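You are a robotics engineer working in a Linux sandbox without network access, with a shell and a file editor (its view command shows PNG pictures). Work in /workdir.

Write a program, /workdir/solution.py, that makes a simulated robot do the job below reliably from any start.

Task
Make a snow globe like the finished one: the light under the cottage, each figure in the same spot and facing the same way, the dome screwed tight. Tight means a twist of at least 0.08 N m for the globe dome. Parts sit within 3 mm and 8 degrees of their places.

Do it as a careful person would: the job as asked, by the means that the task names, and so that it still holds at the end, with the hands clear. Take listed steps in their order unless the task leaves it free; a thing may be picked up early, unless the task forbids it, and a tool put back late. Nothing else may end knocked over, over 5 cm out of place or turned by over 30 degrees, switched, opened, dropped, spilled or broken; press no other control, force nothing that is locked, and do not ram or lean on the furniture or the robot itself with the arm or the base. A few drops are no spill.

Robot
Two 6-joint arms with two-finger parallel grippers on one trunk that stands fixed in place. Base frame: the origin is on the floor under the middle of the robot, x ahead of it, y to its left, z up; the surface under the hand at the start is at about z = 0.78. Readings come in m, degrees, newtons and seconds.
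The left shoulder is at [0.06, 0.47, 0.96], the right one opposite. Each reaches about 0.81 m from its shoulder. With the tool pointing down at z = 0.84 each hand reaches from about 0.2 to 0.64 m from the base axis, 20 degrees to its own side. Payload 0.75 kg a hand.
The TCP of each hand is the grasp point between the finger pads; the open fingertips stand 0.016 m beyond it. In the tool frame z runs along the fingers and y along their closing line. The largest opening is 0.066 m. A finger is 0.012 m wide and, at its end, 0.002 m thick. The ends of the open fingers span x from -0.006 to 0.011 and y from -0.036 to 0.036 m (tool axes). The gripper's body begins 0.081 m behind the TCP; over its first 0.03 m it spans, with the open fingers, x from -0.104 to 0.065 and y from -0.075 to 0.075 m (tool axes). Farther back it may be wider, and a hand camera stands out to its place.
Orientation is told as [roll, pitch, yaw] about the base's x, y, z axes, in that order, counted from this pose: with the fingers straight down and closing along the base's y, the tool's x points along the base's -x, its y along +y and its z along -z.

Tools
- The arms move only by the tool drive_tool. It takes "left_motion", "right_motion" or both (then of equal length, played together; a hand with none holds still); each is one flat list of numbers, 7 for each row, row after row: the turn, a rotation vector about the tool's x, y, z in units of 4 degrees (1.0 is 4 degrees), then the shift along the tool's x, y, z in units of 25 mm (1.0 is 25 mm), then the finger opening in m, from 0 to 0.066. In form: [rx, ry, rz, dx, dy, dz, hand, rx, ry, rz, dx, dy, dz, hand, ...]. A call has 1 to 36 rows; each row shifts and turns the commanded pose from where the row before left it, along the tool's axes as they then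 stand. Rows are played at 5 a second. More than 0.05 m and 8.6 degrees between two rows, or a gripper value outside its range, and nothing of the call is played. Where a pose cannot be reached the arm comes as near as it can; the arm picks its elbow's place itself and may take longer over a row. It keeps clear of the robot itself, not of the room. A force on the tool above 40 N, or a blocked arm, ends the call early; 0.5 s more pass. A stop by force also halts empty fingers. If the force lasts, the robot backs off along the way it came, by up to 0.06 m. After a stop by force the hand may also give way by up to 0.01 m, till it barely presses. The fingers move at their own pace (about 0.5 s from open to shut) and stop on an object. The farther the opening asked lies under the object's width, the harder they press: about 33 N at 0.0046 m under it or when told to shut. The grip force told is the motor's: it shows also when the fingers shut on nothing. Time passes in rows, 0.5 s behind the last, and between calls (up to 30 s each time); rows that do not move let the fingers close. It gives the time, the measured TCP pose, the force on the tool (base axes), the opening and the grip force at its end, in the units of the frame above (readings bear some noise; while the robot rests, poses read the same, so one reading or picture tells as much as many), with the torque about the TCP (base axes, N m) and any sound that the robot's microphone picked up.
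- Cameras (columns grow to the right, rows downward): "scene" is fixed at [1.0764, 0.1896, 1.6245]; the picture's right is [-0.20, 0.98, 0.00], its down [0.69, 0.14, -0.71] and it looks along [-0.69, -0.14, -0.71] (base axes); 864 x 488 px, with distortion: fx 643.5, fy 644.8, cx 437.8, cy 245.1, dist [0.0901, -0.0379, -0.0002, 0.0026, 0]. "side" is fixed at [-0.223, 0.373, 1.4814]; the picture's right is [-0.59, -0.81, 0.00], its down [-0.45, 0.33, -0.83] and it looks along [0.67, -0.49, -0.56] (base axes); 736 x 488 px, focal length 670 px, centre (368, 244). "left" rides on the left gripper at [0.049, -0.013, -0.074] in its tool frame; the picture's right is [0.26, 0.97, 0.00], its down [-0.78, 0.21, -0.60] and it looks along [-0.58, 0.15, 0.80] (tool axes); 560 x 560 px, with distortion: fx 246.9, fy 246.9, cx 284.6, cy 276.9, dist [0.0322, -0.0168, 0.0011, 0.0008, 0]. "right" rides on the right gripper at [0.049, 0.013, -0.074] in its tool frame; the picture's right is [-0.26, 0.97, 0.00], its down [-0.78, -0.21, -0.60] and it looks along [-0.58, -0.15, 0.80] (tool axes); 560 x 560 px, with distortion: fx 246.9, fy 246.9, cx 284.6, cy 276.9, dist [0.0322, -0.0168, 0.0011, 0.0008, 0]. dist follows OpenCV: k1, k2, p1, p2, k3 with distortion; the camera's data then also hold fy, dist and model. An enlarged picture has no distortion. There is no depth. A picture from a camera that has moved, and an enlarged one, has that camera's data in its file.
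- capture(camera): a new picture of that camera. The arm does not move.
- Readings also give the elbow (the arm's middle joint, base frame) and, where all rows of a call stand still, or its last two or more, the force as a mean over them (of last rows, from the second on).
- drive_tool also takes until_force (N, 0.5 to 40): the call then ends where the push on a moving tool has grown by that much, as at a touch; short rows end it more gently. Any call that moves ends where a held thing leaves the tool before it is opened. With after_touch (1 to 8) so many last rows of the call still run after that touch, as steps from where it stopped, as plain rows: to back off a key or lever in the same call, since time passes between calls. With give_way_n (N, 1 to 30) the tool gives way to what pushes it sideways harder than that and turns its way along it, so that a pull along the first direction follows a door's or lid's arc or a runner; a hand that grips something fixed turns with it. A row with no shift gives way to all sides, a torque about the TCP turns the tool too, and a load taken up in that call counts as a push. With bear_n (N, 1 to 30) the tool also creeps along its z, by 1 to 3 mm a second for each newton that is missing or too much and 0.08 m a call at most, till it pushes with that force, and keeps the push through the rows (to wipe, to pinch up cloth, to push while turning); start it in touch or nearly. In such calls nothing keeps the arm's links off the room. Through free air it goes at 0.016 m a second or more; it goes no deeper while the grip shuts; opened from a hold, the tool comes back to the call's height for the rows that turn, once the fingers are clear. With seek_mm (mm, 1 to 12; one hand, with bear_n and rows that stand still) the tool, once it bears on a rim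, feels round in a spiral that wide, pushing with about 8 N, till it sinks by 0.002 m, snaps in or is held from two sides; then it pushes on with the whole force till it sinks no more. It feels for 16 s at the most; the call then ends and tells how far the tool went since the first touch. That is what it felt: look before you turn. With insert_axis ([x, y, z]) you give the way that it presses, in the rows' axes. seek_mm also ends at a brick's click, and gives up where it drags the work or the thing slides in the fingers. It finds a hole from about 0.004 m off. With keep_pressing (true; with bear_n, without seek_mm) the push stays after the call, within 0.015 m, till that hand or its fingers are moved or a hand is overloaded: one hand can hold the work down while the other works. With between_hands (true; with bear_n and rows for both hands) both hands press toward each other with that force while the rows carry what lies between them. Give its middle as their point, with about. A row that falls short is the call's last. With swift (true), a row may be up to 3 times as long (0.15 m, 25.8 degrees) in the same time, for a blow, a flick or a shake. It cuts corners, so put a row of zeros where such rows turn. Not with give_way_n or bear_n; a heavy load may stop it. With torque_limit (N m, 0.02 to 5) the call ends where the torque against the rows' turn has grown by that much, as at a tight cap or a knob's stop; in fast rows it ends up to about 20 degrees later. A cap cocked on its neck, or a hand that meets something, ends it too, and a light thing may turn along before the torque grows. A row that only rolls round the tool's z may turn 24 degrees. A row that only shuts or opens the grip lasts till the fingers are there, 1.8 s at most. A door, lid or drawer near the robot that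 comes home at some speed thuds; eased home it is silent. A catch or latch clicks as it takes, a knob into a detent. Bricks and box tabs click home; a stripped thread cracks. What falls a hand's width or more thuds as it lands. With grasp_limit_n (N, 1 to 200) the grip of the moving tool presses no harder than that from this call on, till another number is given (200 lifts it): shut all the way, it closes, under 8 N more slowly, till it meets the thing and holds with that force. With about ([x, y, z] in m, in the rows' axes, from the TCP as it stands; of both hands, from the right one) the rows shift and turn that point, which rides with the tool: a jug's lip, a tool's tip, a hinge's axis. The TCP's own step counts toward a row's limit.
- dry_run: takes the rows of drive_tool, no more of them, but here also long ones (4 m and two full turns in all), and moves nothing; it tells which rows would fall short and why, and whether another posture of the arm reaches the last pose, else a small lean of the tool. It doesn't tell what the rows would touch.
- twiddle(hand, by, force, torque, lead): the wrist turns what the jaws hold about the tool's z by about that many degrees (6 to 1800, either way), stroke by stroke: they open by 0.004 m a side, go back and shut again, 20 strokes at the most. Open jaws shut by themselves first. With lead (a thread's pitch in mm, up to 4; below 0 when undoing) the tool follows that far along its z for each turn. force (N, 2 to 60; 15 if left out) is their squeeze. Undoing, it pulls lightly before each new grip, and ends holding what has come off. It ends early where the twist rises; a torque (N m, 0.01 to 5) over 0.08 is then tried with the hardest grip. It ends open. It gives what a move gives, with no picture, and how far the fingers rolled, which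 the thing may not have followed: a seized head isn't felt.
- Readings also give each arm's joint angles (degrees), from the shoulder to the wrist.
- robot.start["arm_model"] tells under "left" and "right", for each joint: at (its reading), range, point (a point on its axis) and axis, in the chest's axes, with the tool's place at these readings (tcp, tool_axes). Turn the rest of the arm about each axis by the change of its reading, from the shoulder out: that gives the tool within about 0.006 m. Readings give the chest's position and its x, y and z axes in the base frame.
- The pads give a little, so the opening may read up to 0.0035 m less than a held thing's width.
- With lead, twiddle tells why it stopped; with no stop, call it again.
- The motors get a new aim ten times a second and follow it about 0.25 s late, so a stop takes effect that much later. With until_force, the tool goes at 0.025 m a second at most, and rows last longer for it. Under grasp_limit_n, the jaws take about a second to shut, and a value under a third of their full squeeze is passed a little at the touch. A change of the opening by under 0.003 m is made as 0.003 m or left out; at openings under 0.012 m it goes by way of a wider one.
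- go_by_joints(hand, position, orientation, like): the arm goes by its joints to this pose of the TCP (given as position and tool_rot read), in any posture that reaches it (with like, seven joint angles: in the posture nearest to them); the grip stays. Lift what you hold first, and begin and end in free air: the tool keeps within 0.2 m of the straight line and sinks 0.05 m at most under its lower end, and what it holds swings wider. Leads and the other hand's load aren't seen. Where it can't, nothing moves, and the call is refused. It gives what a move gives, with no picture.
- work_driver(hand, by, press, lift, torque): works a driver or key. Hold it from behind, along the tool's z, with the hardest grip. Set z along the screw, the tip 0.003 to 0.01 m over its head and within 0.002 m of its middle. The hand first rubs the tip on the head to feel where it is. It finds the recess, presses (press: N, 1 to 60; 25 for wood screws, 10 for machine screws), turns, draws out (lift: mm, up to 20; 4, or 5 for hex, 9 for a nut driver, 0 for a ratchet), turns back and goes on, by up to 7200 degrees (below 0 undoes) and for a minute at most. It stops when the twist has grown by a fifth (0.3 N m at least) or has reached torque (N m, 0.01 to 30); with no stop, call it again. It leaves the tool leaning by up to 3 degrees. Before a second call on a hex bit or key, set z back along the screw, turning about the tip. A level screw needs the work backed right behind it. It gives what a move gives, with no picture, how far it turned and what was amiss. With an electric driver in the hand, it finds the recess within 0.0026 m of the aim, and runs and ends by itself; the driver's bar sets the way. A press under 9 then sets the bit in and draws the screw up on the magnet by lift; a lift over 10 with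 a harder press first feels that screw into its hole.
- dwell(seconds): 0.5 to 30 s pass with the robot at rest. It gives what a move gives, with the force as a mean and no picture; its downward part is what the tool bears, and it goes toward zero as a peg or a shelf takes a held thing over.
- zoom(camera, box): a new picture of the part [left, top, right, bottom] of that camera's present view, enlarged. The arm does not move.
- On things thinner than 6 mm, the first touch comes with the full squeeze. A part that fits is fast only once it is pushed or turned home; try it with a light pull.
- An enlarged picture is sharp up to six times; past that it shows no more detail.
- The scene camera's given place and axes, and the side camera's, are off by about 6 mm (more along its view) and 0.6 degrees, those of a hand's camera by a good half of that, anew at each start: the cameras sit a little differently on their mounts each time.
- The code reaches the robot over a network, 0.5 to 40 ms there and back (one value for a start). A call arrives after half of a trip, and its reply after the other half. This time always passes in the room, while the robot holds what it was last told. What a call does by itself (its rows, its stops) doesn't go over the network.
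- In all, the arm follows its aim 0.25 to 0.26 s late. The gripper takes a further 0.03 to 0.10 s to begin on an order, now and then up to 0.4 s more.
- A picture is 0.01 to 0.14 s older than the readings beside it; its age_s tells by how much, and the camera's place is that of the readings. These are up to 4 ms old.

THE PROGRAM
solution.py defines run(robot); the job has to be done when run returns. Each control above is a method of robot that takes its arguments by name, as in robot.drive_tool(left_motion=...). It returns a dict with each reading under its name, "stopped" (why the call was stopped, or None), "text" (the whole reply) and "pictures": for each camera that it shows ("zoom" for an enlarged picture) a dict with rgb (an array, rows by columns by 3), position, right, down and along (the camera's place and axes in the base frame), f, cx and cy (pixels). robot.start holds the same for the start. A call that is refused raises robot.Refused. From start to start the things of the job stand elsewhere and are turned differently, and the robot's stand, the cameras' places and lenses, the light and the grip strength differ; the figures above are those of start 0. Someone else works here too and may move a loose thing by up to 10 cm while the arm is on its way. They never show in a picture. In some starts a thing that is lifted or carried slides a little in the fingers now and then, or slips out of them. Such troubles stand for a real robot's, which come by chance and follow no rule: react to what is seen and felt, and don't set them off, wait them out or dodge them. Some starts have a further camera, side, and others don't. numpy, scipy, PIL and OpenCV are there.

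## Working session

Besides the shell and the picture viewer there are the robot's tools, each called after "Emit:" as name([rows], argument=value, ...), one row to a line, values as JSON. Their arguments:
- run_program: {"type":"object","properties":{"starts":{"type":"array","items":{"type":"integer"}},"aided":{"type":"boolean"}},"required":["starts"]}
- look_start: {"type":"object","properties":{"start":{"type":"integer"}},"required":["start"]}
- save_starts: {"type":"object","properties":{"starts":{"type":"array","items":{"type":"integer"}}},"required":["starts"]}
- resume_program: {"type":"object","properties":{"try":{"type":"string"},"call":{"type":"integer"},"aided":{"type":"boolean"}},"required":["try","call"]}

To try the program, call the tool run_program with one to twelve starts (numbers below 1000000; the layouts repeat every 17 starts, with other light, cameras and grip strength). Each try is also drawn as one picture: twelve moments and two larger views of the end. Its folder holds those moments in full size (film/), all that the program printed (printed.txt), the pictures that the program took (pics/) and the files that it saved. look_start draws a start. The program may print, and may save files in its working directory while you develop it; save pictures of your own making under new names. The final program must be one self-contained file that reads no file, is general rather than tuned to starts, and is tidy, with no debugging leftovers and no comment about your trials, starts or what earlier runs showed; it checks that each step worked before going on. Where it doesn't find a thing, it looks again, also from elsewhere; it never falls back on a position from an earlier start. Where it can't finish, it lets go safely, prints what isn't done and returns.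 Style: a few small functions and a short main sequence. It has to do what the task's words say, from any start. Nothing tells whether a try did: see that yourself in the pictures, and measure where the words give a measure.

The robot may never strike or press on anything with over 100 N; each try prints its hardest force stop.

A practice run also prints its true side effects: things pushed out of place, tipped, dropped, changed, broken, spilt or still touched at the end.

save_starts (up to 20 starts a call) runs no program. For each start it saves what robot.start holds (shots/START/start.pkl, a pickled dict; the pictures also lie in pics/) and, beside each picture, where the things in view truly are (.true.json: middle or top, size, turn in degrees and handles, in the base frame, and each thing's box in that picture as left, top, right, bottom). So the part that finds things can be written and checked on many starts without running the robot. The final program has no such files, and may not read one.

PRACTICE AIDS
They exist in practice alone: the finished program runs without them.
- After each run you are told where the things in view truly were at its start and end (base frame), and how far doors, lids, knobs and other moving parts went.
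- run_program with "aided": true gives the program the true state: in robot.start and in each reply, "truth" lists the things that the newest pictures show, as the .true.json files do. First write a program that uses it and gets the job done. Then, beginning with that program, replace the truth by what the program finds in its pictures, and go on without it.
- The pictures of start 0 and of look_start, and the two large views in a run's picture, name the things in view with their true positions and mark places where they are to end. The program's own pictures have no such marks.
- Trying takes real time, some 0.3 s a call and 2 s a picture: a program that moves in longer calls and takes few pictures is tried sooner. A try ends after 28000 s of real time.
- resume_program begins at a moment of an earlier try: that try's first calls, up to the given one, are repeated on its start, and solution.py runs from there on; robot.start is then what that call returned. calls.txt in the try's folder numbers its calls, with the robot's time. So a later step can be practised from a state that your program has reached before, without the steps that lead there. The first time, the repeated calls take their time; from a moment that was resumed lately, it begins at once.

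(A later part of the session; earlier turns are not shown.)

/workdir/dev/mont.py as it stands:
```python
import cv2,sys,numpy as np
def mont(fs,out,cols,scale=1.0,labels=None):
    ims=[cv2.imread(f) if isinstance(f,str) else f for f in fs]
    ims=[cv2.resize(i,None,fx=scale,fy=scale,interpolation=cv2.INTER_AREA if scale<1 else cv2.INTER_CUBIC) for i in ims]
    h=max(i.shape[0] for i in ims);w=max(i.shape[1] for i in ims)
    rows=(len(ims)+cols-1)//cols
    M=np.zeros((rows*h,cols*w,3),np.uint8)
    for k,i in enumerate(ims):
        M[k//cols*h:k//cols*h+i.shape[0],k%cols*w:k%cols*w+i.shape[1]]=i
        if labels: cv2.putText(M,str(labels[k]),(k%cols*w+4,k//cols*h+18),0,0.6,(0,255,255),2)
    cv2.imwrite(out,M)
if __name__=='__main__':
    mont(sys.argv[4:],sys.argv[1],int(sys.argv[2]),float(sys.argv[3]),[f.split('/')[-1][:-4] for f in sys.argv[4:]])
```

```bash
cd /workdir; cat dev/build.py; cat dev/harness.py; cat dev/t48.py; cat dev/t44.py; cat dev/t17.py; cat dev/pecks.sh; ls runs | tail -20
```

```text
import glob
src=''.join(open(f).read() for f in sorted(glob.glob('/workdir/src/?_*.py')))
open('/workdir/dev/core.py','w').write(src)
import sys,os,time,pickle,traceback
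import core
from core import *
from data import NAMES,truth_pose
from dv import draw
np.set_printoptions(precision=1,suppress=True,linewidth=200,floatmode='fixed')
F=open('log.txt','w');N=[0];S={'b':None,'fits':[]}
def log(*a):
    b=S['b'];t=max(x.reply['time'] for x in b.arms) if b else 0
    print(f'{t:5.0f}',*a,file=F,flush=True)
def snap(tag,view,items,others=()):
    N[0]+=1;cv2.imwrite(f'v{N[0]:03d}_{tag.replace(" ","")}.jpg',draw(view,items,others,crop=False,size=560));return N[0]
def truth(r):
    out={}
    for t in r.get('truth',[]):
        if t['name'] in NAMES:
            out[NAMES[t['name']]]=truth_pose(t);S.setdefault('raw',{})[NAMES[t['name']]]=t
    return out
D=np.array([1e3,1e3,1e3,57.3,57.3,57.3])
def wrap(obj,name):
    def deco(fn):
        old=getattr(obj,name);setattr(obj,name,lambda *a,**k:fn(old,*a,**k))
    return deco
@wrap(core.Bench,'__init__')
def _(old,self,robot): old(self,robot);S['b']=self
@wrap(core,'refine')
def _(old,view,shape,T,*a,**k):
    r=old(view,shape,T,*a,**k);S['fits'].append((view,shape,r[0],r[1]));return r
def told(arm,name):
    th=truth(arm.reply)
    if name in th and 'plinth' in th:
        t=S['raw'][name];p=place(inv(th['plinth']),np.array(t['centre']))/MM-SEATS[name]-SHAPES[name].middle/MM
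        return f"TRUE rel {p} yaw {(t['yaw']-S['raw']['plinth']['yaw']+180)%360-180:.0f} tilt {t['tilt']} pl {S['raw']['plinth']['centre'][:2]} {S['raw']['plinth']['yaw']}"
    return ''
@wrap(core,'sight')
def _(old,bench,arm,name,reach,*a):
    S['then']=(arm.tool[:3,3]-S.get('at',0))/MM;S['fits']=[];s0=arm.shoulder.copy();T0=bench.things[name];H=arm.held;T1=lambda:bench.things.get(name,S['fits'][0][2])
    try: return old(bench,arm,name,reach,*a)
    finally:
      if S['fits']:
        v,sh,T,q=max([f for f in S['fits'] if f[1] is bench.shapes[name]],key=lambda f:f[3]);items=[(sh,T1())];x=''
        if arm.load and len(S['fits'])>1 and 'plinth' in bench.things:
            items.append((SHAPES[arm.load],arm.tool@arm.held));rel=inv(bench.seat(arm.load))@arm.tool@arm.held
            x=f"held {S.get('like',(0,0))[1]:.2f} moved {norm(step_to(H,arm.held)[:3])/MM:.1f},{norm(step_to(H,arm.held)[3:])*57:.1f} rel {rel[:3,3]/MM} tilt {rel[:2,2]*57}"+(f" yaw {heading(rel[:2,0]):.1f}" if arm.load not in ROUND else '')+f" Fz {arm.reply[arm.side+'_ft_force'][2]} miss {S['miss']} then {S['then']}"
        n=snap(name,v,items)
        log(f' v{n} {name} {q:.2f} shift',(arm.shoulder-s0)[:2]/MM,x or step_to(T0,T1())*D)
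@wrap(core,'likeliest')
def _(old,*a): S['like']=old(*a);return S['like']
@wrap(core,'plan')
def _(old,arms,room,name,*a):
    t=time.time();m=old(arms,room,name,*a);l=[np.degrees(np.arctan2(-T[2,0],-T[2,2])) for T in(m.start@m.grasp,m.goal@m.grasp)]
    log('==',name,m.arm.side,'lean',np.round(l),'w',m.width,'from',m.start[:3,3].round(3).tolist(),'to','seat' if m.final else m.goal[:3,3].round(3).tolist(),f'{time.time()-t:.1f}s');return m
@wrap(core,'prepare')
def _(old,bench,arm): old(bench,arm);log(' prepared',arm.side,'cam',arm.camera_shift/MM,'off',arm.offsets,'sh',(arm.shoulder-arm.base)/MM)
@wrap(core.Arm,'find_fingers')
def _(old,arm):
    S['fits']=[];old(arm);f=S['fits'];log(' fingers',*[f'{T[:3,3]/MM} {q:.2f}' for _,_,T,q in f[-3:]],'rival',max([q for _,_,T,q in f if norm(T[:3,3]+arm.camera_shift)>3*MM],default=0).round(2))
@wrap(core.Arm,'grip')
def _(old,arm,opening,**k):
    old(arm,opening,**k)
    if opening==0: log(' gap',round(arm.gap/MM,1),'F',arm.reply[arm.side+'_finger_force'],'miss',S.get('miss'),'trim',arm.trim/MM)
@wrap(core.Arm,'alight')
def _(old,arm,T,*a,**k): old(arm,T,*a,**k);S['miss']=(arm.tool-T)[:3,3]/MM;S['at']=arm.tool[:3,3]-arm.shoulder;S['at']=arm.tool[:3,3]
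@wrap(core.Arm,'note')
def _(old,arm,r):
    old(arm,r)
    if S['b']:
        for l in r.get('text','').split('\n'):
            if 'sound' in l or 'heard' in l or 'reach' in l or l.startswith('stopped'): log(' !!',l[:200])
@wrap(core,'let_go')
def _(old,arm):
    name=arm.load;x=told(arm,name) if name else '';old(arm)
    if name and x: log(' before letting go',x);log(' after',told(arm,name))
@wrap(core,'check_seat')
def _(old,bench,arm,name):
    try: return old(bench,arm,name)
    finally:
        v,sh,T,q=S['fits'][-1];T,q=S.get('like',(T,q))
        if sh is SHAPES[name]: o=inv(bench.seat(name))@T;log(f' v{snap("seat"+name,v,[(sh,T)])} SEAT {name} {q:.2f}',o[:3,3]/MM,f'tilt {angle(o[:3,2],Z):.1f} yaw {heading(o[:,0]):.1f}')
@wrap(core,'find')
def _(old,bench,name,view,look):
    S['ex']=[];T=old(bench,name,view,look);best=max([e for e in S['ex'] if e[0] is not view] or S['ex'] or [None],key=lambda e:e and e[1])
    if best: N[0]+=1;cv2.imwrite(f'v{N[0]:03d}_find{name.replace(" ","")}.jpg',draw(best[0],[(bench.shapes[name],best[2])],size=400))
    x=f"{name[:3]} {'MISS' if T is None else ''}{best[1]*100 if best else 0:.0f}"
    if T is not None: x+=f' {T[0,3]:.3f},{T[1,3]:.3f},{(T[2,3]-TABLE)/MM:.0f}'+(f' y{heading(T[:,0]):.0f}' if name not in ROUND else '')+(f' tilt{angle(T[:3,2],Z):.0f}' if T[2,2]<.99 else '')
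    S['found'].append(x);return T
@wrap(core,'examine')
def _(old,bench,name,view,*a): r=old(bench,name,view,*a);S['ex'].append((view,*r));return r
@wrap(core,'survey')
def _(old,bench):
    S['found']=[];S['fits']=[]
    try: old(bench)
    finally:
        S['fits']=[];S['ex']=[]
        if S['found']: log('SURVEY',f'v{N[0]}',' | '.join(S['found']))
@wrap(core,'twist')
def _(old,arm,poses,tw):
    n=len(tw);r=old(arm,poses,tw);truth(arm.reply);d,p=(S.get('raw',{}).get(n,dict(yaw=0,centre=[0,0,0],tilt=0)) for n in('dome','plinth'))
    log(' twists',*[round(t*100) for t in tw[n:]],r,'Fz',arm.reply[arm.side+'_ft_force'][2],'dome',d['centre'][2],'pl',p['yaw'],p['centre'][:2]);return r
@wrap(core,'screw')
def _(old,bench):
    try: old(bench)
    finally:
        if 'dome' in bench.things: log(' twists height',round((bench.things['dome']-bench.seat('dome'))[2,3]/MM,1))
def final(robot):
    r=robot.capture(camera='scene');th=truth(r)
    if 'plinth' not in th: return
    o=[]
    for n in SEATS:
        if n in th:
            t=S['raw'][n];p=place(inv(th['plinth']),np.array(t['centre']))/MM-SEATS[n]-SHAPES[n].middle/MM;y=(t['yaw']-S['raw']['plinth']['yaw']+180)%360-180
            o.append(n[:3]+(' ok' if norm(p)<2.2 and t['tilt']<4 and (n in ROUND or abs(y)<4) else f" BAD {p} yaw {y:.0f} tilt {t['tilt']}"))
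    log('FINAL',*o,'plinth',S['raw']['plinth']['centre'][:2],S['raw']['plinth']['yaw'])
# ---- dumps and checkpoints
import copy
S['calls']=0;S['holds']=[];S['lags']=[]
class Counting:
    def __init__(s,r): s.r=r;s.start=r.start;s.Refused=r.Refused
    def __getattr__(s,k):
        def f(**a):
            S['calls']+=1;r=getattr(s.r,k)(**a)
            if k=='zoom': S['pic']=r['pictures']['zoom']
            return r
        return f
@wrap(core,'check_hold')
def _(old,arm,view,others):
    d=dict(load=arm.load,png=cv2.imencode('.jpg',S['pic']['rgb'],[1,97])[1],pic={k:v for k,v in S['pic'].items() if k!='rgb'},frame=view.frame.copy(),tool=arm.tool,held=arm.held,gap=arm.gap,
           plinth=others[1][1] if len(others)>1 else None,seated=list(S['b'].done),truth=arm.reply.get('truth'),n=N[0]+1)
    S['holds'].append(d);old(arm,view,others);d['after']=arm.held
@wrap(core.Arm,'follow')
def _(old,arm,path,*a,**k):
    before=arm.read.copy();old(arm,path,*a,**k);S['lags'].append((arm.side,arm.load,arm.aim.copy(),arm.read.copy(),arm.way.copy(),before,arm.reply[arm.side+'_ft_force'],arm.reply[arm.side+'_torque']))
def checkpoint(bench,tag):
    st=dict(things=copy.deepcopy(bench.things),seated=list(bench.done),arms=[{k:copy.deepcopy(v) for k,v in vars(a).items() if k not in('robot','lens')} for a in bench.arms],calls=S['calls'])
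    for a in st['arms']: a['reply']={k:v for k,v in a['reply'].items() if k!='pictures'}
    pickle.dump(st,open(f"cp{S['calls']}.pkl",'wb'));log('CP',S['calls'],tag)
@wrap(core,'survey')
def _(old,bench): checkpoint(bench,'survey');old(bench)
@wrap(core,'screw')
def _(old,bench,*a): checkpoint(bench,'screw');return old(bench,*a)
def resume(robot,folder,call):
    """make the next Bench take over the state at that checkpoint"""
    import dv
    robot.start['pictures']={c:dv.load(sorted(__import__('glob').glob(f'/workdir/runs/*{folder[3:]}/pics/000_{c}.png'))[-1][:-4]) for c in('scene','left','right')}
    robot.start.setdefault('arm_model',pickle.load(open('/workdir/shots/0/start.pkl','rb'))['arm_model'])
    S['calls']=call;f=f'/workdir/runs/{folder}/cp{call}.pkl'
    if not os.path.exists(f): return
    st=pickle.load(open(f,'rb'))
    @wrap(core.Bench,'__init__')
    def _(old,self,robot):
        old(self,robot)
        for n in st['seated']: self.take_in(n)
        self.things=st['things']
        for a,d in zip(self.arms,st['arms']): vars(a).update(d)
def run(robot,main=None):
    import builtins
    core.print=lambda *a:(log('PRINT',*a),builtins.print(*a))
    try: (main or core.run)(Counting(robot))
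    except Exception: log(traceback.format_exc());raise
    finally:
        if S.get('tw'): log(' twists',S['tw'])
        pickle.dump((S['holds'],S['lags']),open('dump.pkl','wb'))
    final(robot);log('END')

def part(folder,call,steps=None,main=None):
    def go(robot):
        resume(robot,folder,call)
        if steps: core.STEPS[:]=core.STEPS[core.STEPS.index(steps[0]):core.STEPS.index(steps[-1])+1]
        run(robot,main)
    return go
import sys,pickle,core
from t44 import *
folder,name=sys.argv[1:3]
view=wide(folder);cps=sorted(int(f.split('cp')[-1][:-4]) for f in glob.glob(f'../runs/{folder}/cp*.pkl'))
st=pickle.load(open(f'../runs/{folder}/cp{cps[1]}.pkl','rb'))
b=Bench.__new__(Bench);b.done=[];b.shapes=SHAPES;ks=list(KINDS);b.things={n:T for n,T in st['things'].items() if ks.index(n)<ks.index(name)}
shape,(_,grain,yaws,lying),eye=SHAPES[name],KINDS[name][:4],view.eye
spots=unexplained(b,eye,blobs(view,name));print(len(spots));spots=spots[:30]
upright=[resting(name,np.zeros(2),TABLE,yaw=yaw) for yaw in yaws]
reach=1.2*patch(name).std(0).max()+8*MM;step=max(1.4*grain,reach/10);ims=[]
rough=[(*match(view,shape,in_line(name,upright[::2],eye,spot),grid(reach,step),step),i) for i,spot in enumerate(spots)]
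for q,T,i in sorted(rough,key=first)[::-1][:10]:
    s,U=examine(b,name,view,[spun(name,T,a) for a in (0,-5,5,-10,10)],1.5*step)
    print(i,round(q,2),T[:2,3].round(3),round(heading(T[:,0])),'->',round(s,2),U[:3,3].round(3),round(heading(U[:,0])));ims.append(draw(view,[(shape,U)],size=280))
print(spots[:,:2].round(2).tolist())
mont(ims,'m1.png',5,1)
import sys,glob,core
from emu import *
def wide(folder):
    fs=sorted(glob.glob(f'../runs/{folder}/pics/*_scene.png'));scene=load(fs[1][:-4]);k=int(fs[1].split('/')[-1][:3])
    pics=[load(f'../runs/{folder}/pics/{k+i:03d}_zoom') for i in range(1,8)]
    return pasted(pics,View(scene).size,2.2)
if __name__=='__main__':
  for folder in sys.argv[1:]:
    view=wide(folder);name='board'
    b=Bench.__new__(Bench);b.things={};b.done=[];b.shapes=SHAPES
    shape,(_,grain,yaws,lying),eye=SHAPES[name],KINDS[name],view.eye
    spots=blobs(view,name)[:10];print(spots.round(3))
    upright=[resting(name,np.zeros(2),TABLE,yaw=yaw) for yaw in yaws]
    reach=1.2*patch(name).std(0).max()+8*MM;step=max(1.4*grain,reach/10);print(reach,step)
    for spot in spots:
        q,T=match(view,shape,in_line(name,upright[::2],eye,spot),grid(reach,step),step)
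        s,U=examine(b,name,view,[spun(name,T,a) for a in (0,-5,5,-10,10)],1.5*step)
        print(round(q,2),T[:2,3].round(3),round(heading(T[:,0])),'->',round(s,2),U[:2,3].round(3),round(heading(U[:,0])))
    cv2.imwrite('m1.png',cv2.resize(np.vstack([view.rgb[...,::-1],np.dstack([view.tint('wood')[...,0]*255]*3)]),None,fx=.5,fy=.5))
import sys,time,core
from emu import *
INV={v:k for k,v in NAMES.items()}
fits=[];wide=[];old=core.examine
def rf(b,n,v,*a):
    r=old(b,n,v,*a);(wide if v is view else fits).append((v,SHAPES[n],r[1],r[0]));return r
core.examine=rf
want=[int(a) for a in sys.argv[1:]];ims=[];labs=[]
for s,TR,log in runs():
    if want and s not in want: continue
    scene,look,R=emulator(log);o=[]
    b=Bench.__new__(Bench);b.things={};b.done=[];b.shapes=SHAPES;b.robot=R();b.robot.start={'pictures':{'scene':log[0]['pic']}};view,look=next(viewpoints(b));t0=time.process_time();ref=None
    for n in KINDS:
        fits.clear();wide.clear();T=find(b,n,view,look);t=TR[INV[n]];q='/'.join(f'{max(f[3] for f in fits if f[0] is v)*100:.0f}' for v in dict.fromkeys(f[0] for f in fits))+'('+','.join(f'{x*100:.0f}' for x in sorted([f[3] for f in wide])[::-1][:2])+')'
        if T is None:
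            o.append(f'{n[:3]} MISS {q}')
            for f in sorted(wide,key=lambda f:-f[3])[:2]+sorted(fits,key=lambda f:-f[3])[:1]: ims.append(draw(f[0],[(f[1],f[2])],size=300));labs.append(f'{s} {n} {f[3]:.2f}')
            continue
        b.things[n]=T;c=place(T,SHAPES[n].corners);z=c[:,2].min()-t['foot_top_z'][0];c=(c.min(0)+c.max(0))/2 if t['tilt']>10 else place(T,SHAPES[n].middle)
        d=(c-t['centre'])/MM;y=(heading(T[:,0])-t['yaw']+180)%360-180
        if n in('board',): y=(y+90)%180-90
        o.append(f"{n[:3]} "+(f"{d[0]:.0f},{d[1]:.0f} " if n in('plinth','light') or norm(d)>30 else '')+(f'DZ{z/MM:.0f} ' if abs(z)>2*MM else '')+(f'Y{y:.0f} ' if n not in(*ROUND,'sample') and abs(y)>3 else '')+(f"TILT{angle(T[:3,2],Z):.0f}/{t['tilt']} " if abs(angle(T[:3,2],Z)-t['tilt'])>4 else '')+q)
    print(s,f'{time.process_time()-t0:.0f}s',' | '.join(o),flush=True)
if ims: mont(ims[:20],f'm{1+(want[:1]>[107])}.png',5,1,labs)
#!/bin/bash
# one line per move: pecks, seat check, troubles
cd /workdir; n=$(ls runs | tail -1 | cut -d_ -f1)
for d in runs/${n}_*; do echo; echo "#### $d"; sed 's/  */ /g; s/-0\.0\b/0/g; s/\[ /[/g; s/tall fir/tall/; s/small fir/small/' $d/log.txt | awk '
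/ == /{l=$6" "$7; gsub(/\.0/,"",l); printf "\n%s %s %s%s%s: ",$1,$3,substr($4,1,1),l,($0~/to seat/?"":" relay"); next}
/ gap /{ if (match($0,/miss \[[^]]*\]/)) printf "g%s%s ",$3,substr($0,RSTART+5,RLENGTH-5)}
/held/{ if (match($0,/rel \[[^]]*\]/)) {r=substr($0,RSTART+5,RLENGTH-6); split(r,a," "); if (a[3]<11.9) printf "(%s) ",r}}
/SEAT/{printf "SEAT %s ",$5}
/MISS/{printf "\n  %s ",substr($0,1,200)}
/PRINT|twists|FINAL|Error|!!/{printf "\n  %s ",substr($0,1,200)}' | cut -c1-300; done
046_start216
046_start217
046_start218
046_start219
047_start212
047_start219
047_start220
047_start222
048_start212
048_start223
048_start224
048_start225
049_start226
049_start228
049_start233
049_start235
050_start226
050_start229
050_start230
050_start241
```

```bash
cd /workdir; sed 's/  */ /g' runs/050_start226/log.txt | awk '$1>=640 && $1<=1050' | cut -c1-200
```

```text
 642 before letting go TRUE rel [ 0.7 -0.6 -0.3] yaw 166 tilt 1 pl [0.471, -0.118] 105.0
 642 after TRUE rel [ 0.7 -0.6 -0.3] yaw 166 tilt 0 pl [0.471, -0.118] 105.0
 644 v76 plinth 0.52 shift [0.5 0.0] [0.0 0.0 0.0 0.1 0.1 0.1]
 647 v77 SEAT tall fir 0.77 [ 0.3 -0.7 0.4] tilt 0.4 yaw -0.0
 647 CP 316 survey
 652 == dome right lean [20.0 20.0] w 0.0262 from [0.358, -0.257, 0.78] to seat 0.1s
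 658 v78 dome 0.50 shift [-6.1 -0.3] [ 0.0 0.0 -0.5 -0.0 -0.0 -4.6]
 666 v79 dome 0.49 shift [0.0 0.2] [ 0.0 0.0 1.2 0.1 0.2 -1.2]
 669 gap 24.9 F 32.9 miss [ 0.2 -0.1 0.7] trim [0.9 0.6 2.8]
 680 v80 plinth 0.29 shift [7.2 0.6] held 0.44 moved 1.0,0.8 rel [ -1.5 -8.8 100.0] tilt [0.2 0.2] Fz -5.8 miss [ 0.2 -0.1 0.7] then [115.5 157.0 123.0]
 685 v81 plinth 0.32 shift [0.3 0.3] held 0.44 moved 0.8,0.7 rel [-0.9 -0.5 89.1] tilt [ 0.3 -0.1] Fz 5.6 miss [ 1.2 0.6 -0.4] then [0.0 0.0 0.0]
 696 v82 plinth 0.26 shift [-0.4 -0.2] held 0.41 moved 1.0,0.2 rel [-0.6 2.3 45.1] tilt [-0.2 -0.2] Fz 5.6 miss [-0.6 -0.0 -0.3] then [0.0 0.0 0.0]
 704 v83 plinth 0.25 shift [0.2 0.0] held 0.38 moved 0.8,0.1 rel [ 1.8 0.7 16.9] tilt [ 0.0 -0.3] Fz 5.7 miss [0.1 2.4 0.3] then [0.0 0.0 0.0]
 704 v84 plinth 0.25 shift [0.2 0.0] held 0.38 moved 0.8,0.1 rel [ 1.8 0.7 16.9] tilt [ 0.0 -0.3] Fz 5.7 miss [0.1 2.4 0.3] then [0.0 0.0 0.0]
 724 v85 plinth 0.26 shift [-0.3 -0.1] held 0.35 moved 3.4,1.5 rel [ 1.1 2.4 12.5] tilt [ 1.2 -0.9] Fz 9.8 miss [-1.5 1.6 -1.6] then [ 0.5 2.3 -0.5]
 731 v86 plinth 0.25 shift [0.0 0.0] [ 0.4 -0.1 0.4 0.3 0.0 1.3]
 731 v87 plinth 0.25 shift [0.0 0.0] [ 0.4 -0.1 0.4 0.3 0.0 1.3]
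 735 PRINT Trying again: the plinth is not where it was
 735 CP 350 survey
 742 SURVEY v88 pli 68 0.468,-0.104,0 y106
 762 v89 plinth 0.35 shift [-5.8 -2.3] held 0.43 moved 3.7,1.7 rel [ -0.4 7.6 100.8] tilt [-0.1 1.3] Fz 5.3 miss [2.0 0.9 1.0] then [-10.0 -10.6 82.3]
 771 v90 plinth 0.31 shift [-0.1 0.1] held 0.45 moved 0.2,0.4 rel [-1.9 -0.2 85.1] tilt [ 0.3 -0.4] Fz 4.2 miss [ 1.4 -0.8 -4.9] then [0.0 0.0 0.0]
 781 v91 plinth 0.28 shift [ 0.1 -0.6] held 0.39 moved 0.4,0.2 rel [ 0.1 0.1 43.8] tilt [ 0.1 -0.4] Fz 6.0 miss [ 1.0 1.5 -1.2] then [0.0 0.0 0.0]
 788 v92 plinth 0.27 shift [0.3 0.1] held 0.38 moved 0.8,0.3 rel [ 0.3 0.4 15.8] tilt [-0.2 -0.1] Fz 5.9 miss [ 1.1 0.6 -1.0] then [0.0 0.0 0.0]
 788 v93 plinth 0.27 shift [0.3 0.1] held 0.38 moved 0.8,0.3 rel [ 0.3 0.4 15.8] tilt [-0.2 -0.1] Fz 5.9 miss [ 1.1 0.6 -1.0] then [0.0 0.0 0.0]
 809 v94 plinth 0.25 shift [-0.1 0.1] held 0.35 moved 4.5,2.2 rel [ 1.2 2.0 13.1] tilt [ 0.9 -2.0] Fz 7.9 miss [-0.0 1.5 0.7] then [ 1.9 2.0 -2.1]
 809 v95 plinth 0.25 shift [-0.1 0.1] held 0.35 moved 4.5,2.2 rel [ 1.2 2.0 13.1] tilt [ 0.9 -2.0] Fz 7.9 miss [-0.0 1.5 0.7] then [ 1.9 2.0 -2.1]
 816 v96 plinth 0.23 shift [0.0 0.0] [-0.1 -0.1 -0.5 -0.1 0.1 -0.1]
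 816 v97 plinth 0.23 shift [0.0 0.0] [-0.1 -0.1 -0.5 -0.1 0.1 -0.1]
 821 PRINT Trying again: the plinth is not where it was
 821 CP 383 survey
 828 SURVEY v98 pli 69 0.468,-0.104,0 y106
 848 v99 plinth 0.30 shift [-0.0 -0.0] held 0.40 moved 2.9,1.6 rel [ 2.6 -0.9 96.8] tilt [-0.2 -0.1] Fz 5.2 miss [2.3 1.1 2.0] then [-5.0 -4.8 78.1]
 855 v100 plinth 0.30 shift [0.0 0.3] held 0.43 moved 0.8,1.1 rel [ 2.2 2.9 89.2] tilt [-0.2 -0.3] Fz 4.5 miss [-2.2 1.6 -0.6] then [0.0 0.0 0.0]
 865 v101 plinth 0.29 shift [-0.0 -0.3] held 0.41 moved 0.5,0.1 rel [ 2.1 -0.8 47.0] tilt [-0.3 -0.3] Fz 5.6 miss [1.4 2.7 2.0] then [0.0 0.0 0.0]
 875 v102 plinth 0.25 shift [-0.0 -0.2] held 0.34 moved 0.3,0.6 rel [ 2.0 2.6 15.7] tilt [-0.1 -0.2] Fz 5.5 miss [-1.8 1.6 -1.7] then [0.0 0.0 0.0]
 893 v103 plinth 0.26 shift [-0.3 -0.5] held 0.36 moved 3.2,1.6 rel [-3.2 -2.7 11.3] tilt [-1.0 -0.6] Fz 13.1 miss [ 1.5 -0.5 -0.4] then [ 3.0 0.2 -1.8]
 893 v104 plinth 0.26 shift [-0.3 -0.5] held 0.36 moved 3.2,1.6 rel [-3.2 -2.7 11.3] tilt [-1.0 -0.6] Fz 13.1 miss [ 1.5 -0.5 -0.4] then [ 3.0 0.2 -1.8]
 901 v105 plinth 0.25 shift [0.1 0.4] held 0.35 moved 1.6,1.1 rel [-0.9 -3.6 19.8] tilt [-0.6 -0.1] Fz 6.1 miss [0.2 0.5 2.3] then [0.0 0.0 0.0]
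 901 v106 plinth 0.25 shift [0.1 0.4] held 0.35 moved 1.6,1.1 rel [-0.9 -3.6 19.8] tilt [-0.6 -0.1] Fz 6.1 miss [0.2 0.5 2.3] then [0.0 0.0 0.0]
 921 v107 plinth 0.25 shift [-0.1 -0.4] held 0.33 moved 3.8,1.9 rel [-2.2 -4.9 11.2] tilt [-0.5 -1.5] Fz 9.5 miss [3.2 0.7 1.6] then [ 4.1 1.0 -4.0]
 928 v108 plinth 0.24 shift [0.0 0.0] [-0.2 -0.1 -0.9 0.9 0.8 0.2]
 928 v109 plinth 0.24 shift [0.0 0.0] [-0.2 -0.1 -0.9 0.9 0.8 0.2]
 932 PRINT Trying again: the plinth is not where it was
 932 CP 426 survey
 939 SURVEY v110 pli 69 0.468,-0.103,0 y106
 976 before letting go TRUE rel [ 38.7 138.7 -25.5] yaw 53 tilt 0 pl [0.472, -0.118] 106.0
 976 after TRUE rel [ 38.7 138.7 -25.5] yaw 53 tilt 0 pl [0.472, -0.118] 106.0
 978 CP 446 survey
 983 == dome right lean [40.0 40.0] w 0.0262 from [0.323, -0.103, 0.78] to seat 0.2s
 994 fingers [ 0.0 0.4 -0.1] 0.52 [ 0.0 0.5 -0.1] 0.56 [0.1 0.2 0.2] 0.56 rival 0.49
 994 v111 plinth 0.56 shift [-0.6 -0.6] [ 0.0 0.0 -0.3 0.1 0.3 -0.2]
 994 v112 plinth 0.53 shift [-0.1 -0.2] [ 0.0 0.0 -0.0 -0.0 -0.0 -0.1]
 994 prepared right cam [1.8 1.2 0.1] off [-0.0 0.3 -0.2 -1.0 -0.6 2.1] sh [-7.3 18.0 0.0]
 994 CP 457 survey
 1009 == dome right lean [40.0 40.0] w 0.0262 from [0.323, -0.103, 0.78] to seat 0.2s
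 1015 v113 dome 0.59 shift [-1.6 -1.4] [ 0.0 0.0 -0.9 0.3 -0.1 7.7]
 1021 v114 dome 0.36 shift [ 0.4 -1.2] [ 0.0 0.0 0.7 0.3 -0.2 -0.2]
 1031 gap 24.4 F 33.8 miss [-1.4 0.3 1.7] trim [0.3 2.5 2.3]
 1045 v115 plinth 0.27 shift [1.8 3.1] held 0.65 moved 2.3,0.8 rel [-0.6 -2.5 94.8] tilt [-0.5 -0.2] Fz 6.8 miss [-1.4 0.3 1.7] then [154.0 -6.4 121.4]
```

```bash
cd /workdir; sed 's/  */ /g' runs/050_start226/log.txt | awk '$1>=1045 && $1<=1200' | cut -c1-200; python3 dev/mont.py dev/m1.png 3 1 runs/050_start226/v080*.jpg runs/050_start226/v083*.jpg runs/050_start226/v085*.jpg runs/050_start226/v086*.jpg runs/050_start226/v103*.jpg runs/050_start226/v115*.jpg
```

```text
 1045 v115 plinth 0.27 shift [1.8 3.1] held 0.65 moved 2.3,0.8 rel [-0.6 -2.5 94.8] tilt [-0.5 -0.2] Fz 6.8 miss [-1.4 0.3 1.7] then [154.0 -6.4 121.4]
 1051 v116 plinth 0.28 shift [ 0.1 -0.4] held 0.57 moved 0.4,0.1 rel [-0.7 -0.4 88.2] tilt [ 0.7 -0.4] Fz 6.4 miss [ 2.2 1.6 -1.8] then [0.0 0.0 0.0]
 1057 v117 plinth 0.33 shift [-0.1 -0.1] held 0.52 moved 0.6,0.3 rel [-0.3 1.3 44.9] tilt [ 0.5 -0.8] Fz 5.0 miss [ 0.8 1.2 -0.3] then [0.0 0.0 0.0]
 1062 v118 plinth 0.27 shift [-0.2 -0.2] held 0.53 moved 3.4,0.3 rel [-1.0 0.3 15.0] tilt [ 0.5 -0.3] Fz 4.7 miss [0.8 0.2 1.4] then [0.0 0.0 0.0]
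 1079 v119 plinth 0.27 shift [-0.1 0.2] held 0.51 moved 3.4,1.5 rel [-1.0 0.2 9.2] tilt [ 1.0 -1.7] Fz 9.8 miss [1.9 1.3 0.2] then [ 1.3 1.3 -5.2]
 1084 v120 plinth 0.31 shift [-0.1 -0.5] held 0.50 moved 0.5,0.2 rel [-0.4 -0.1 9.5] tilt [ 0.9 -2.3] Fz 7.8 miss [1.9 1.3 0.2] then [ 2.7 2.4 -5.3]
 1091 v121 plinth 0.27 shift [ 0.1 -0.0] held 0.54 moved 0.7,0.2 rel [-0.9 -1.4 18.9] tilt [ 1.0 -2.8] Fz 5.3 miss [2.8 0.5 1.3] then [0.0 0.0 0.0]
 1110 v122 plinth 0.27 shift [0.5 0.8] held 0.49 moved 9.3,4.6 rel [-1.6 -2.1 7.4] tilt [ 3.0 -1.8] Fz 10.8 miss [1.5 2.5 2.6] then [ 2.9 0.9 -4.8]
 1115 v123 plinth 0.30 shift [-0.6 -0.8] held 0.55 moved 3.7,1.9 rel [-0.4 0.6 8.9] tilt [ 0.7 -2.5] Fz 9.0 miss [1.5 2.5 2.6] then [ 4.4 1.2 -5.6]
 1122 v124 plinth 0.26 shift [0.7 0.9] held 0.56 moved 1.3,0.2 rel [-2.5 -1.7 15.2] tilt [ 0.9 -2.9] Fz 5.2 miss [ 2.8 -0.4 -2.3] then [0.0 0.0 0.0]
 1122 v125 plinth 0.26 shift [0.7 0.9] held 0.56 moved 1.3,0.2 rel [-2.5 -1.7 15.2] tilt [ 0.9 -2.9] Fz 5.2 miss [ 2.8 -0.4 -2.3] then [0.0 0.0 0.0]
 1130 v126 plinth 0.32 shift [-1.6 0.2] held 0.57 moved 2.5,1.0 rel [-0.7 0.3 7.2] tilt [-0.4 0.1] Fz 9.5 miss [ 1.4 0.3 -1.0] then [ 1.1 0.3 -6.0]
 1135 v127 plinth 0.30 shift [-0.2 -0.2] held 0.59 moved 1.1,0.3 rel [-0.4 0.2 7.0] tilt [-0.4 0.1] Fz 9.0 miss [ 1.4 0.3 -1.0] then [-0.0 -0.5 -6.1]
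 1142 before letting go TRUE rel [ 1.9 -0.6 8.5] yaw 150 tilt 1 pl [0.473, -0.118] 106.0
 1142 after TRUE rel [0.0 0.0 6.5] yaw 150 tilt 0 pl [0.473, -0.118] 106.0
 1144 v128 plinth 0.27 shift [ 0.3 -0.2] [ 0.0 0.0 -0.9 1.2 0.1 0.2]
 1147 v129 SEAT dome 0.59 [-0.3 0.2 7.2] tilt 0.2 yaw -0.0
 1147 CP 512 survey
 1152 CP 514 screw
 1159 v130 dome 0.49 shift [-1.2 -2.1] [ 0.0 0.0 -0.9 -0.1 -0.3 5.7]
 1166 v131 dome 0.49 shift [-0.4 0.2] [ 0.0 0.0 -0.1 -0.0 -0.2 0.8]
 1172 gap 24.9 F 33.0 miss [0.8 0.3 3.6] trim [-0.2 0.4 1.4]
```

View /workdir/dev/m1.png

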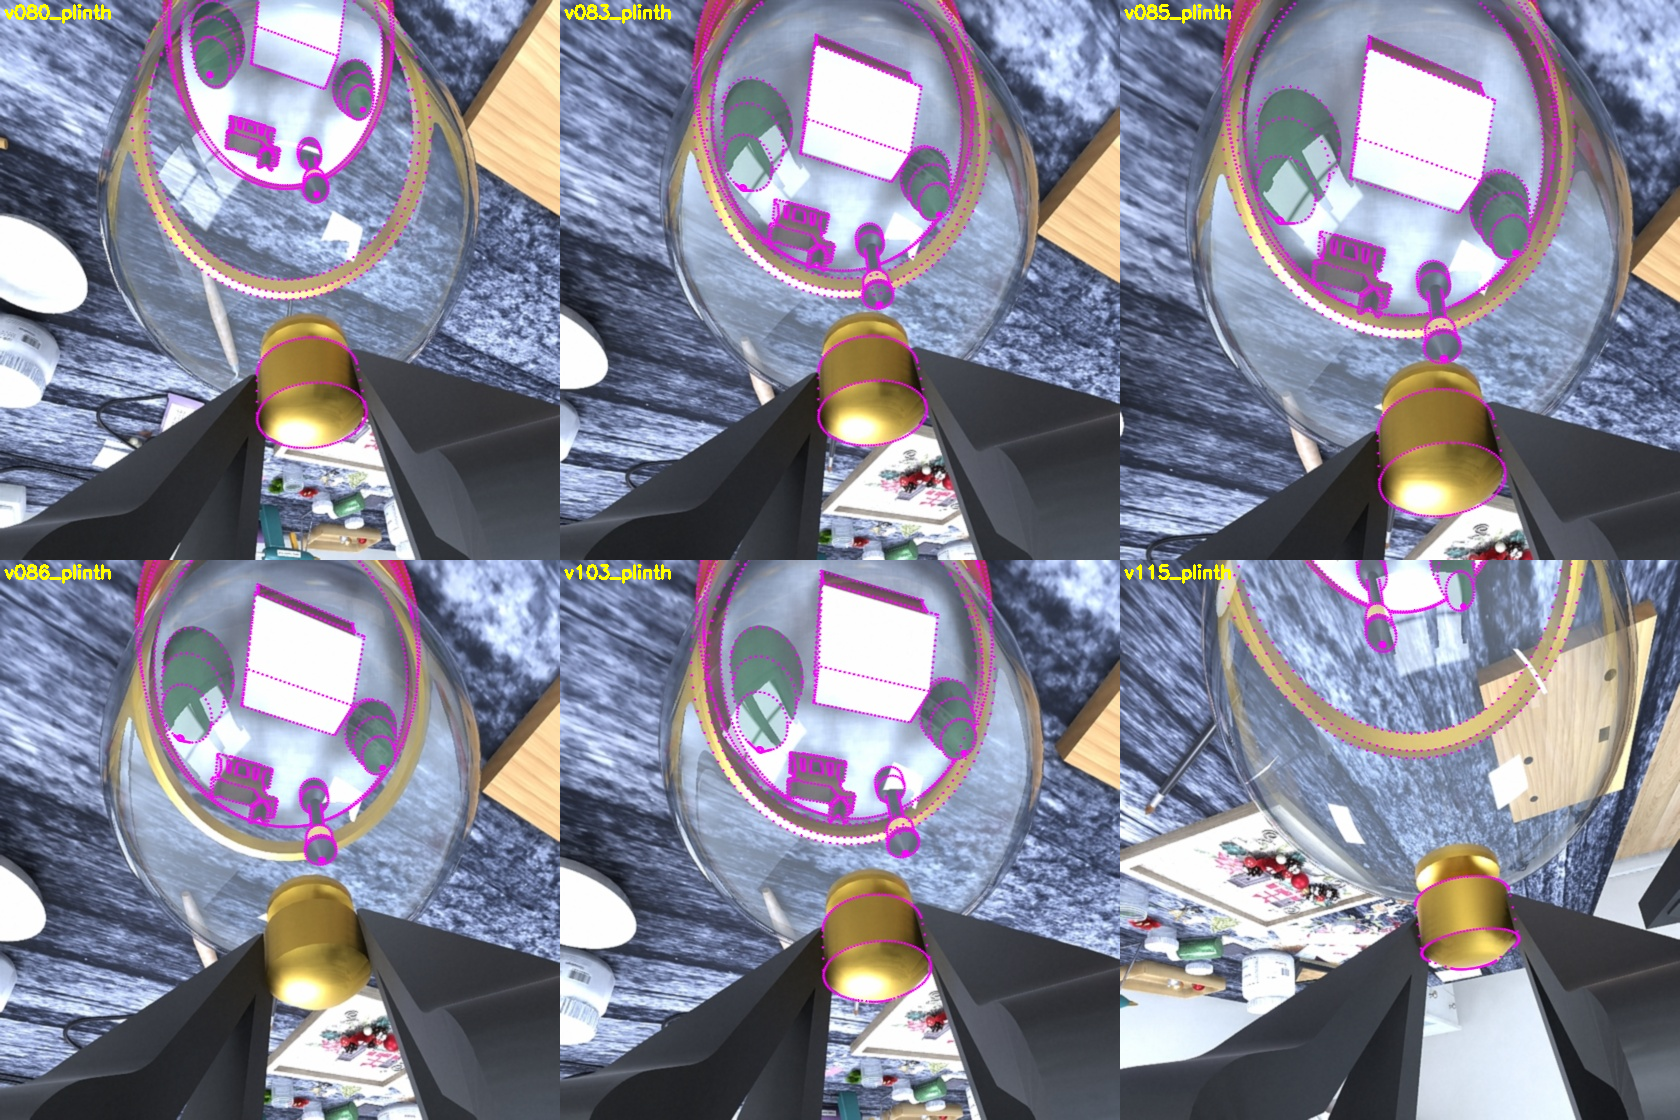

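```bash
cd /workdir; for d in runs/04[3-9]_* runs/050_*; do [ -f $d/log.txt ] || continue; echo -n "$d: "; sed 's/  */ /g' $d/log.txt | awk '/== dome/{on=1} /CP .* screw/{on=0} on && $3=="plinth"{printf "%s ", substr($4,3)} END{print ""}'; done | cut -c1-200; cat dev/t45.py
```

```text
runs/043_start204: 44 45 37 38 39 36 45 44 39 
runs/043_start209: 49 47 42 44 50 51 48 
runs/043_start210: 39 35 34 32 34 37 30 
runs/043_start211: 
runs/044_start211: 45 43 40 39 48 48 50 
runs/044_start213: 
runs/044_start214: 
runs/044_start215: 42 45 44 45 49 50 48 
runs/045_start213: 43 44 43 44 52 53 51 
runs/045_start214: 42 45 44 43 44 47 48 50 50 
runs/045_start215: 61 61 44 44 45 45 40 41 50 49 49 
runs/045_start216: 39 38 34 39 33 37 43 40 41 34 38 43 46 43 09 
runs/046_start216: 38 37 34 36 38 35 43 42 40 
runs/046_start217: 47 48 44 42 35 38 38 40 37 42 35 43 35 41 34 40 47 48 39 
runs/046_start218: 42 43 42 42 47 47 42 
runs/046_start219: 
runs/047_start212: 09 09 09 66 66 09 67 67 68 66 08 10 67 66 67 66 
runs/047_start219: 44 47 44 43 45 48 45 
runs/047_start220: 44 43 42 42 38 43 47 49 46 
runs/047_start222: 42 44 44 46 35 38 42 51 52 46 
runs/049_start226: 
runs/049_start228: 44 46 42 42 39 35 41 46 46 39 
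runs/049_start233: 35 35 26 30 35 34 29 
runs/049_start235: 45 44 45 42 50 52 47 
runs/050_start226: 29 32 26 25 25 26 25 25 35 31 28 27 27 25 25 23 23 30 30 29 25 26 26 25 25 25 24 24 56 53 27 28 33 27 27 31 27 27 30 26 26 32 30 27 
runs/050_start229: 
runs/050_start230: 44 42 41 40 50 47 42 
runs/050_start241: 45 44 42 42 47 47 47 
import sys,glob,pickle,types,core
from dv import *
np.set_printoptions(precision=1,suppress=True,linewidth=200)
folder='../runs/047_start212'
st0=pickle.load(open('../shots/0/start.pkl','rb'))
st0['pictures']={c:load(f'{folder}/pics/000_{c}') for c in('scene','left','right')}
ims=[]
for cp,before in ((432,417),(446,417),(505,491),(581,567),(595,567)):
    st=pickle.load(open(f'{folder}/cp{cp}.pkl','rb'));old=pickle.load(open(f'{folder}/cp{before}.pkl','rb'))
    b=Bench(types.SimpleNamespace(start=st0))
    for n in st['seated']: b.take_in(n)
    b.things=dict(st['things']);b.things['plinth']=old['things']['plinth']
    arm=b.arms[1];vars(arm).update(st['arms'][1])
    f=sorted(glob.glob(f'{folder}/pics/*_zoom.png'))[sum(l.split()[-1]=='zoom' and int(l.split()[0])<=cp for l in open(f'{folder}/calls.txt'))-1]
    pic=load(f[:-4]);v=View(pic)
    arm.read=inverse(arm.base,v.frame@inv(arm.mount))[0]
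    arm.robot=types.SimpleNamespace(zoom=lambda **k:{'pictures':{'zoom':pic}})
    T0=b.things['plinth'];s0=arm.shoulder.copy();fits=[];o=core.refine
    def rf(*a,**k): r=o(*a,**k);fits.append((a,r));return r
    core.refine=rf
    try: view=sight(b,arm,'plinth',25*MM);print(cp,'share',round(fits[0][1][1],2),'shift',(arm.shoulder-s0)/MM,step_to(T0,b.things['plinth'])*[1e3,1e3,1e3,57,57,57],(inv(b.seat('dome'))@arm.tool@arm.held)[:3,3]/MM);ims.append(draw(view,[(b.shapes['plinth'],b.things['plinth']),(SHAPES['dome'],arm.tool@arm.held)],crop=False,size=450))
    except Trouble as e: print(cp,e,round(fits[0][1][1],2))
    core.refine=o
if ims: mont(ims,'m1.png',3,1)
```

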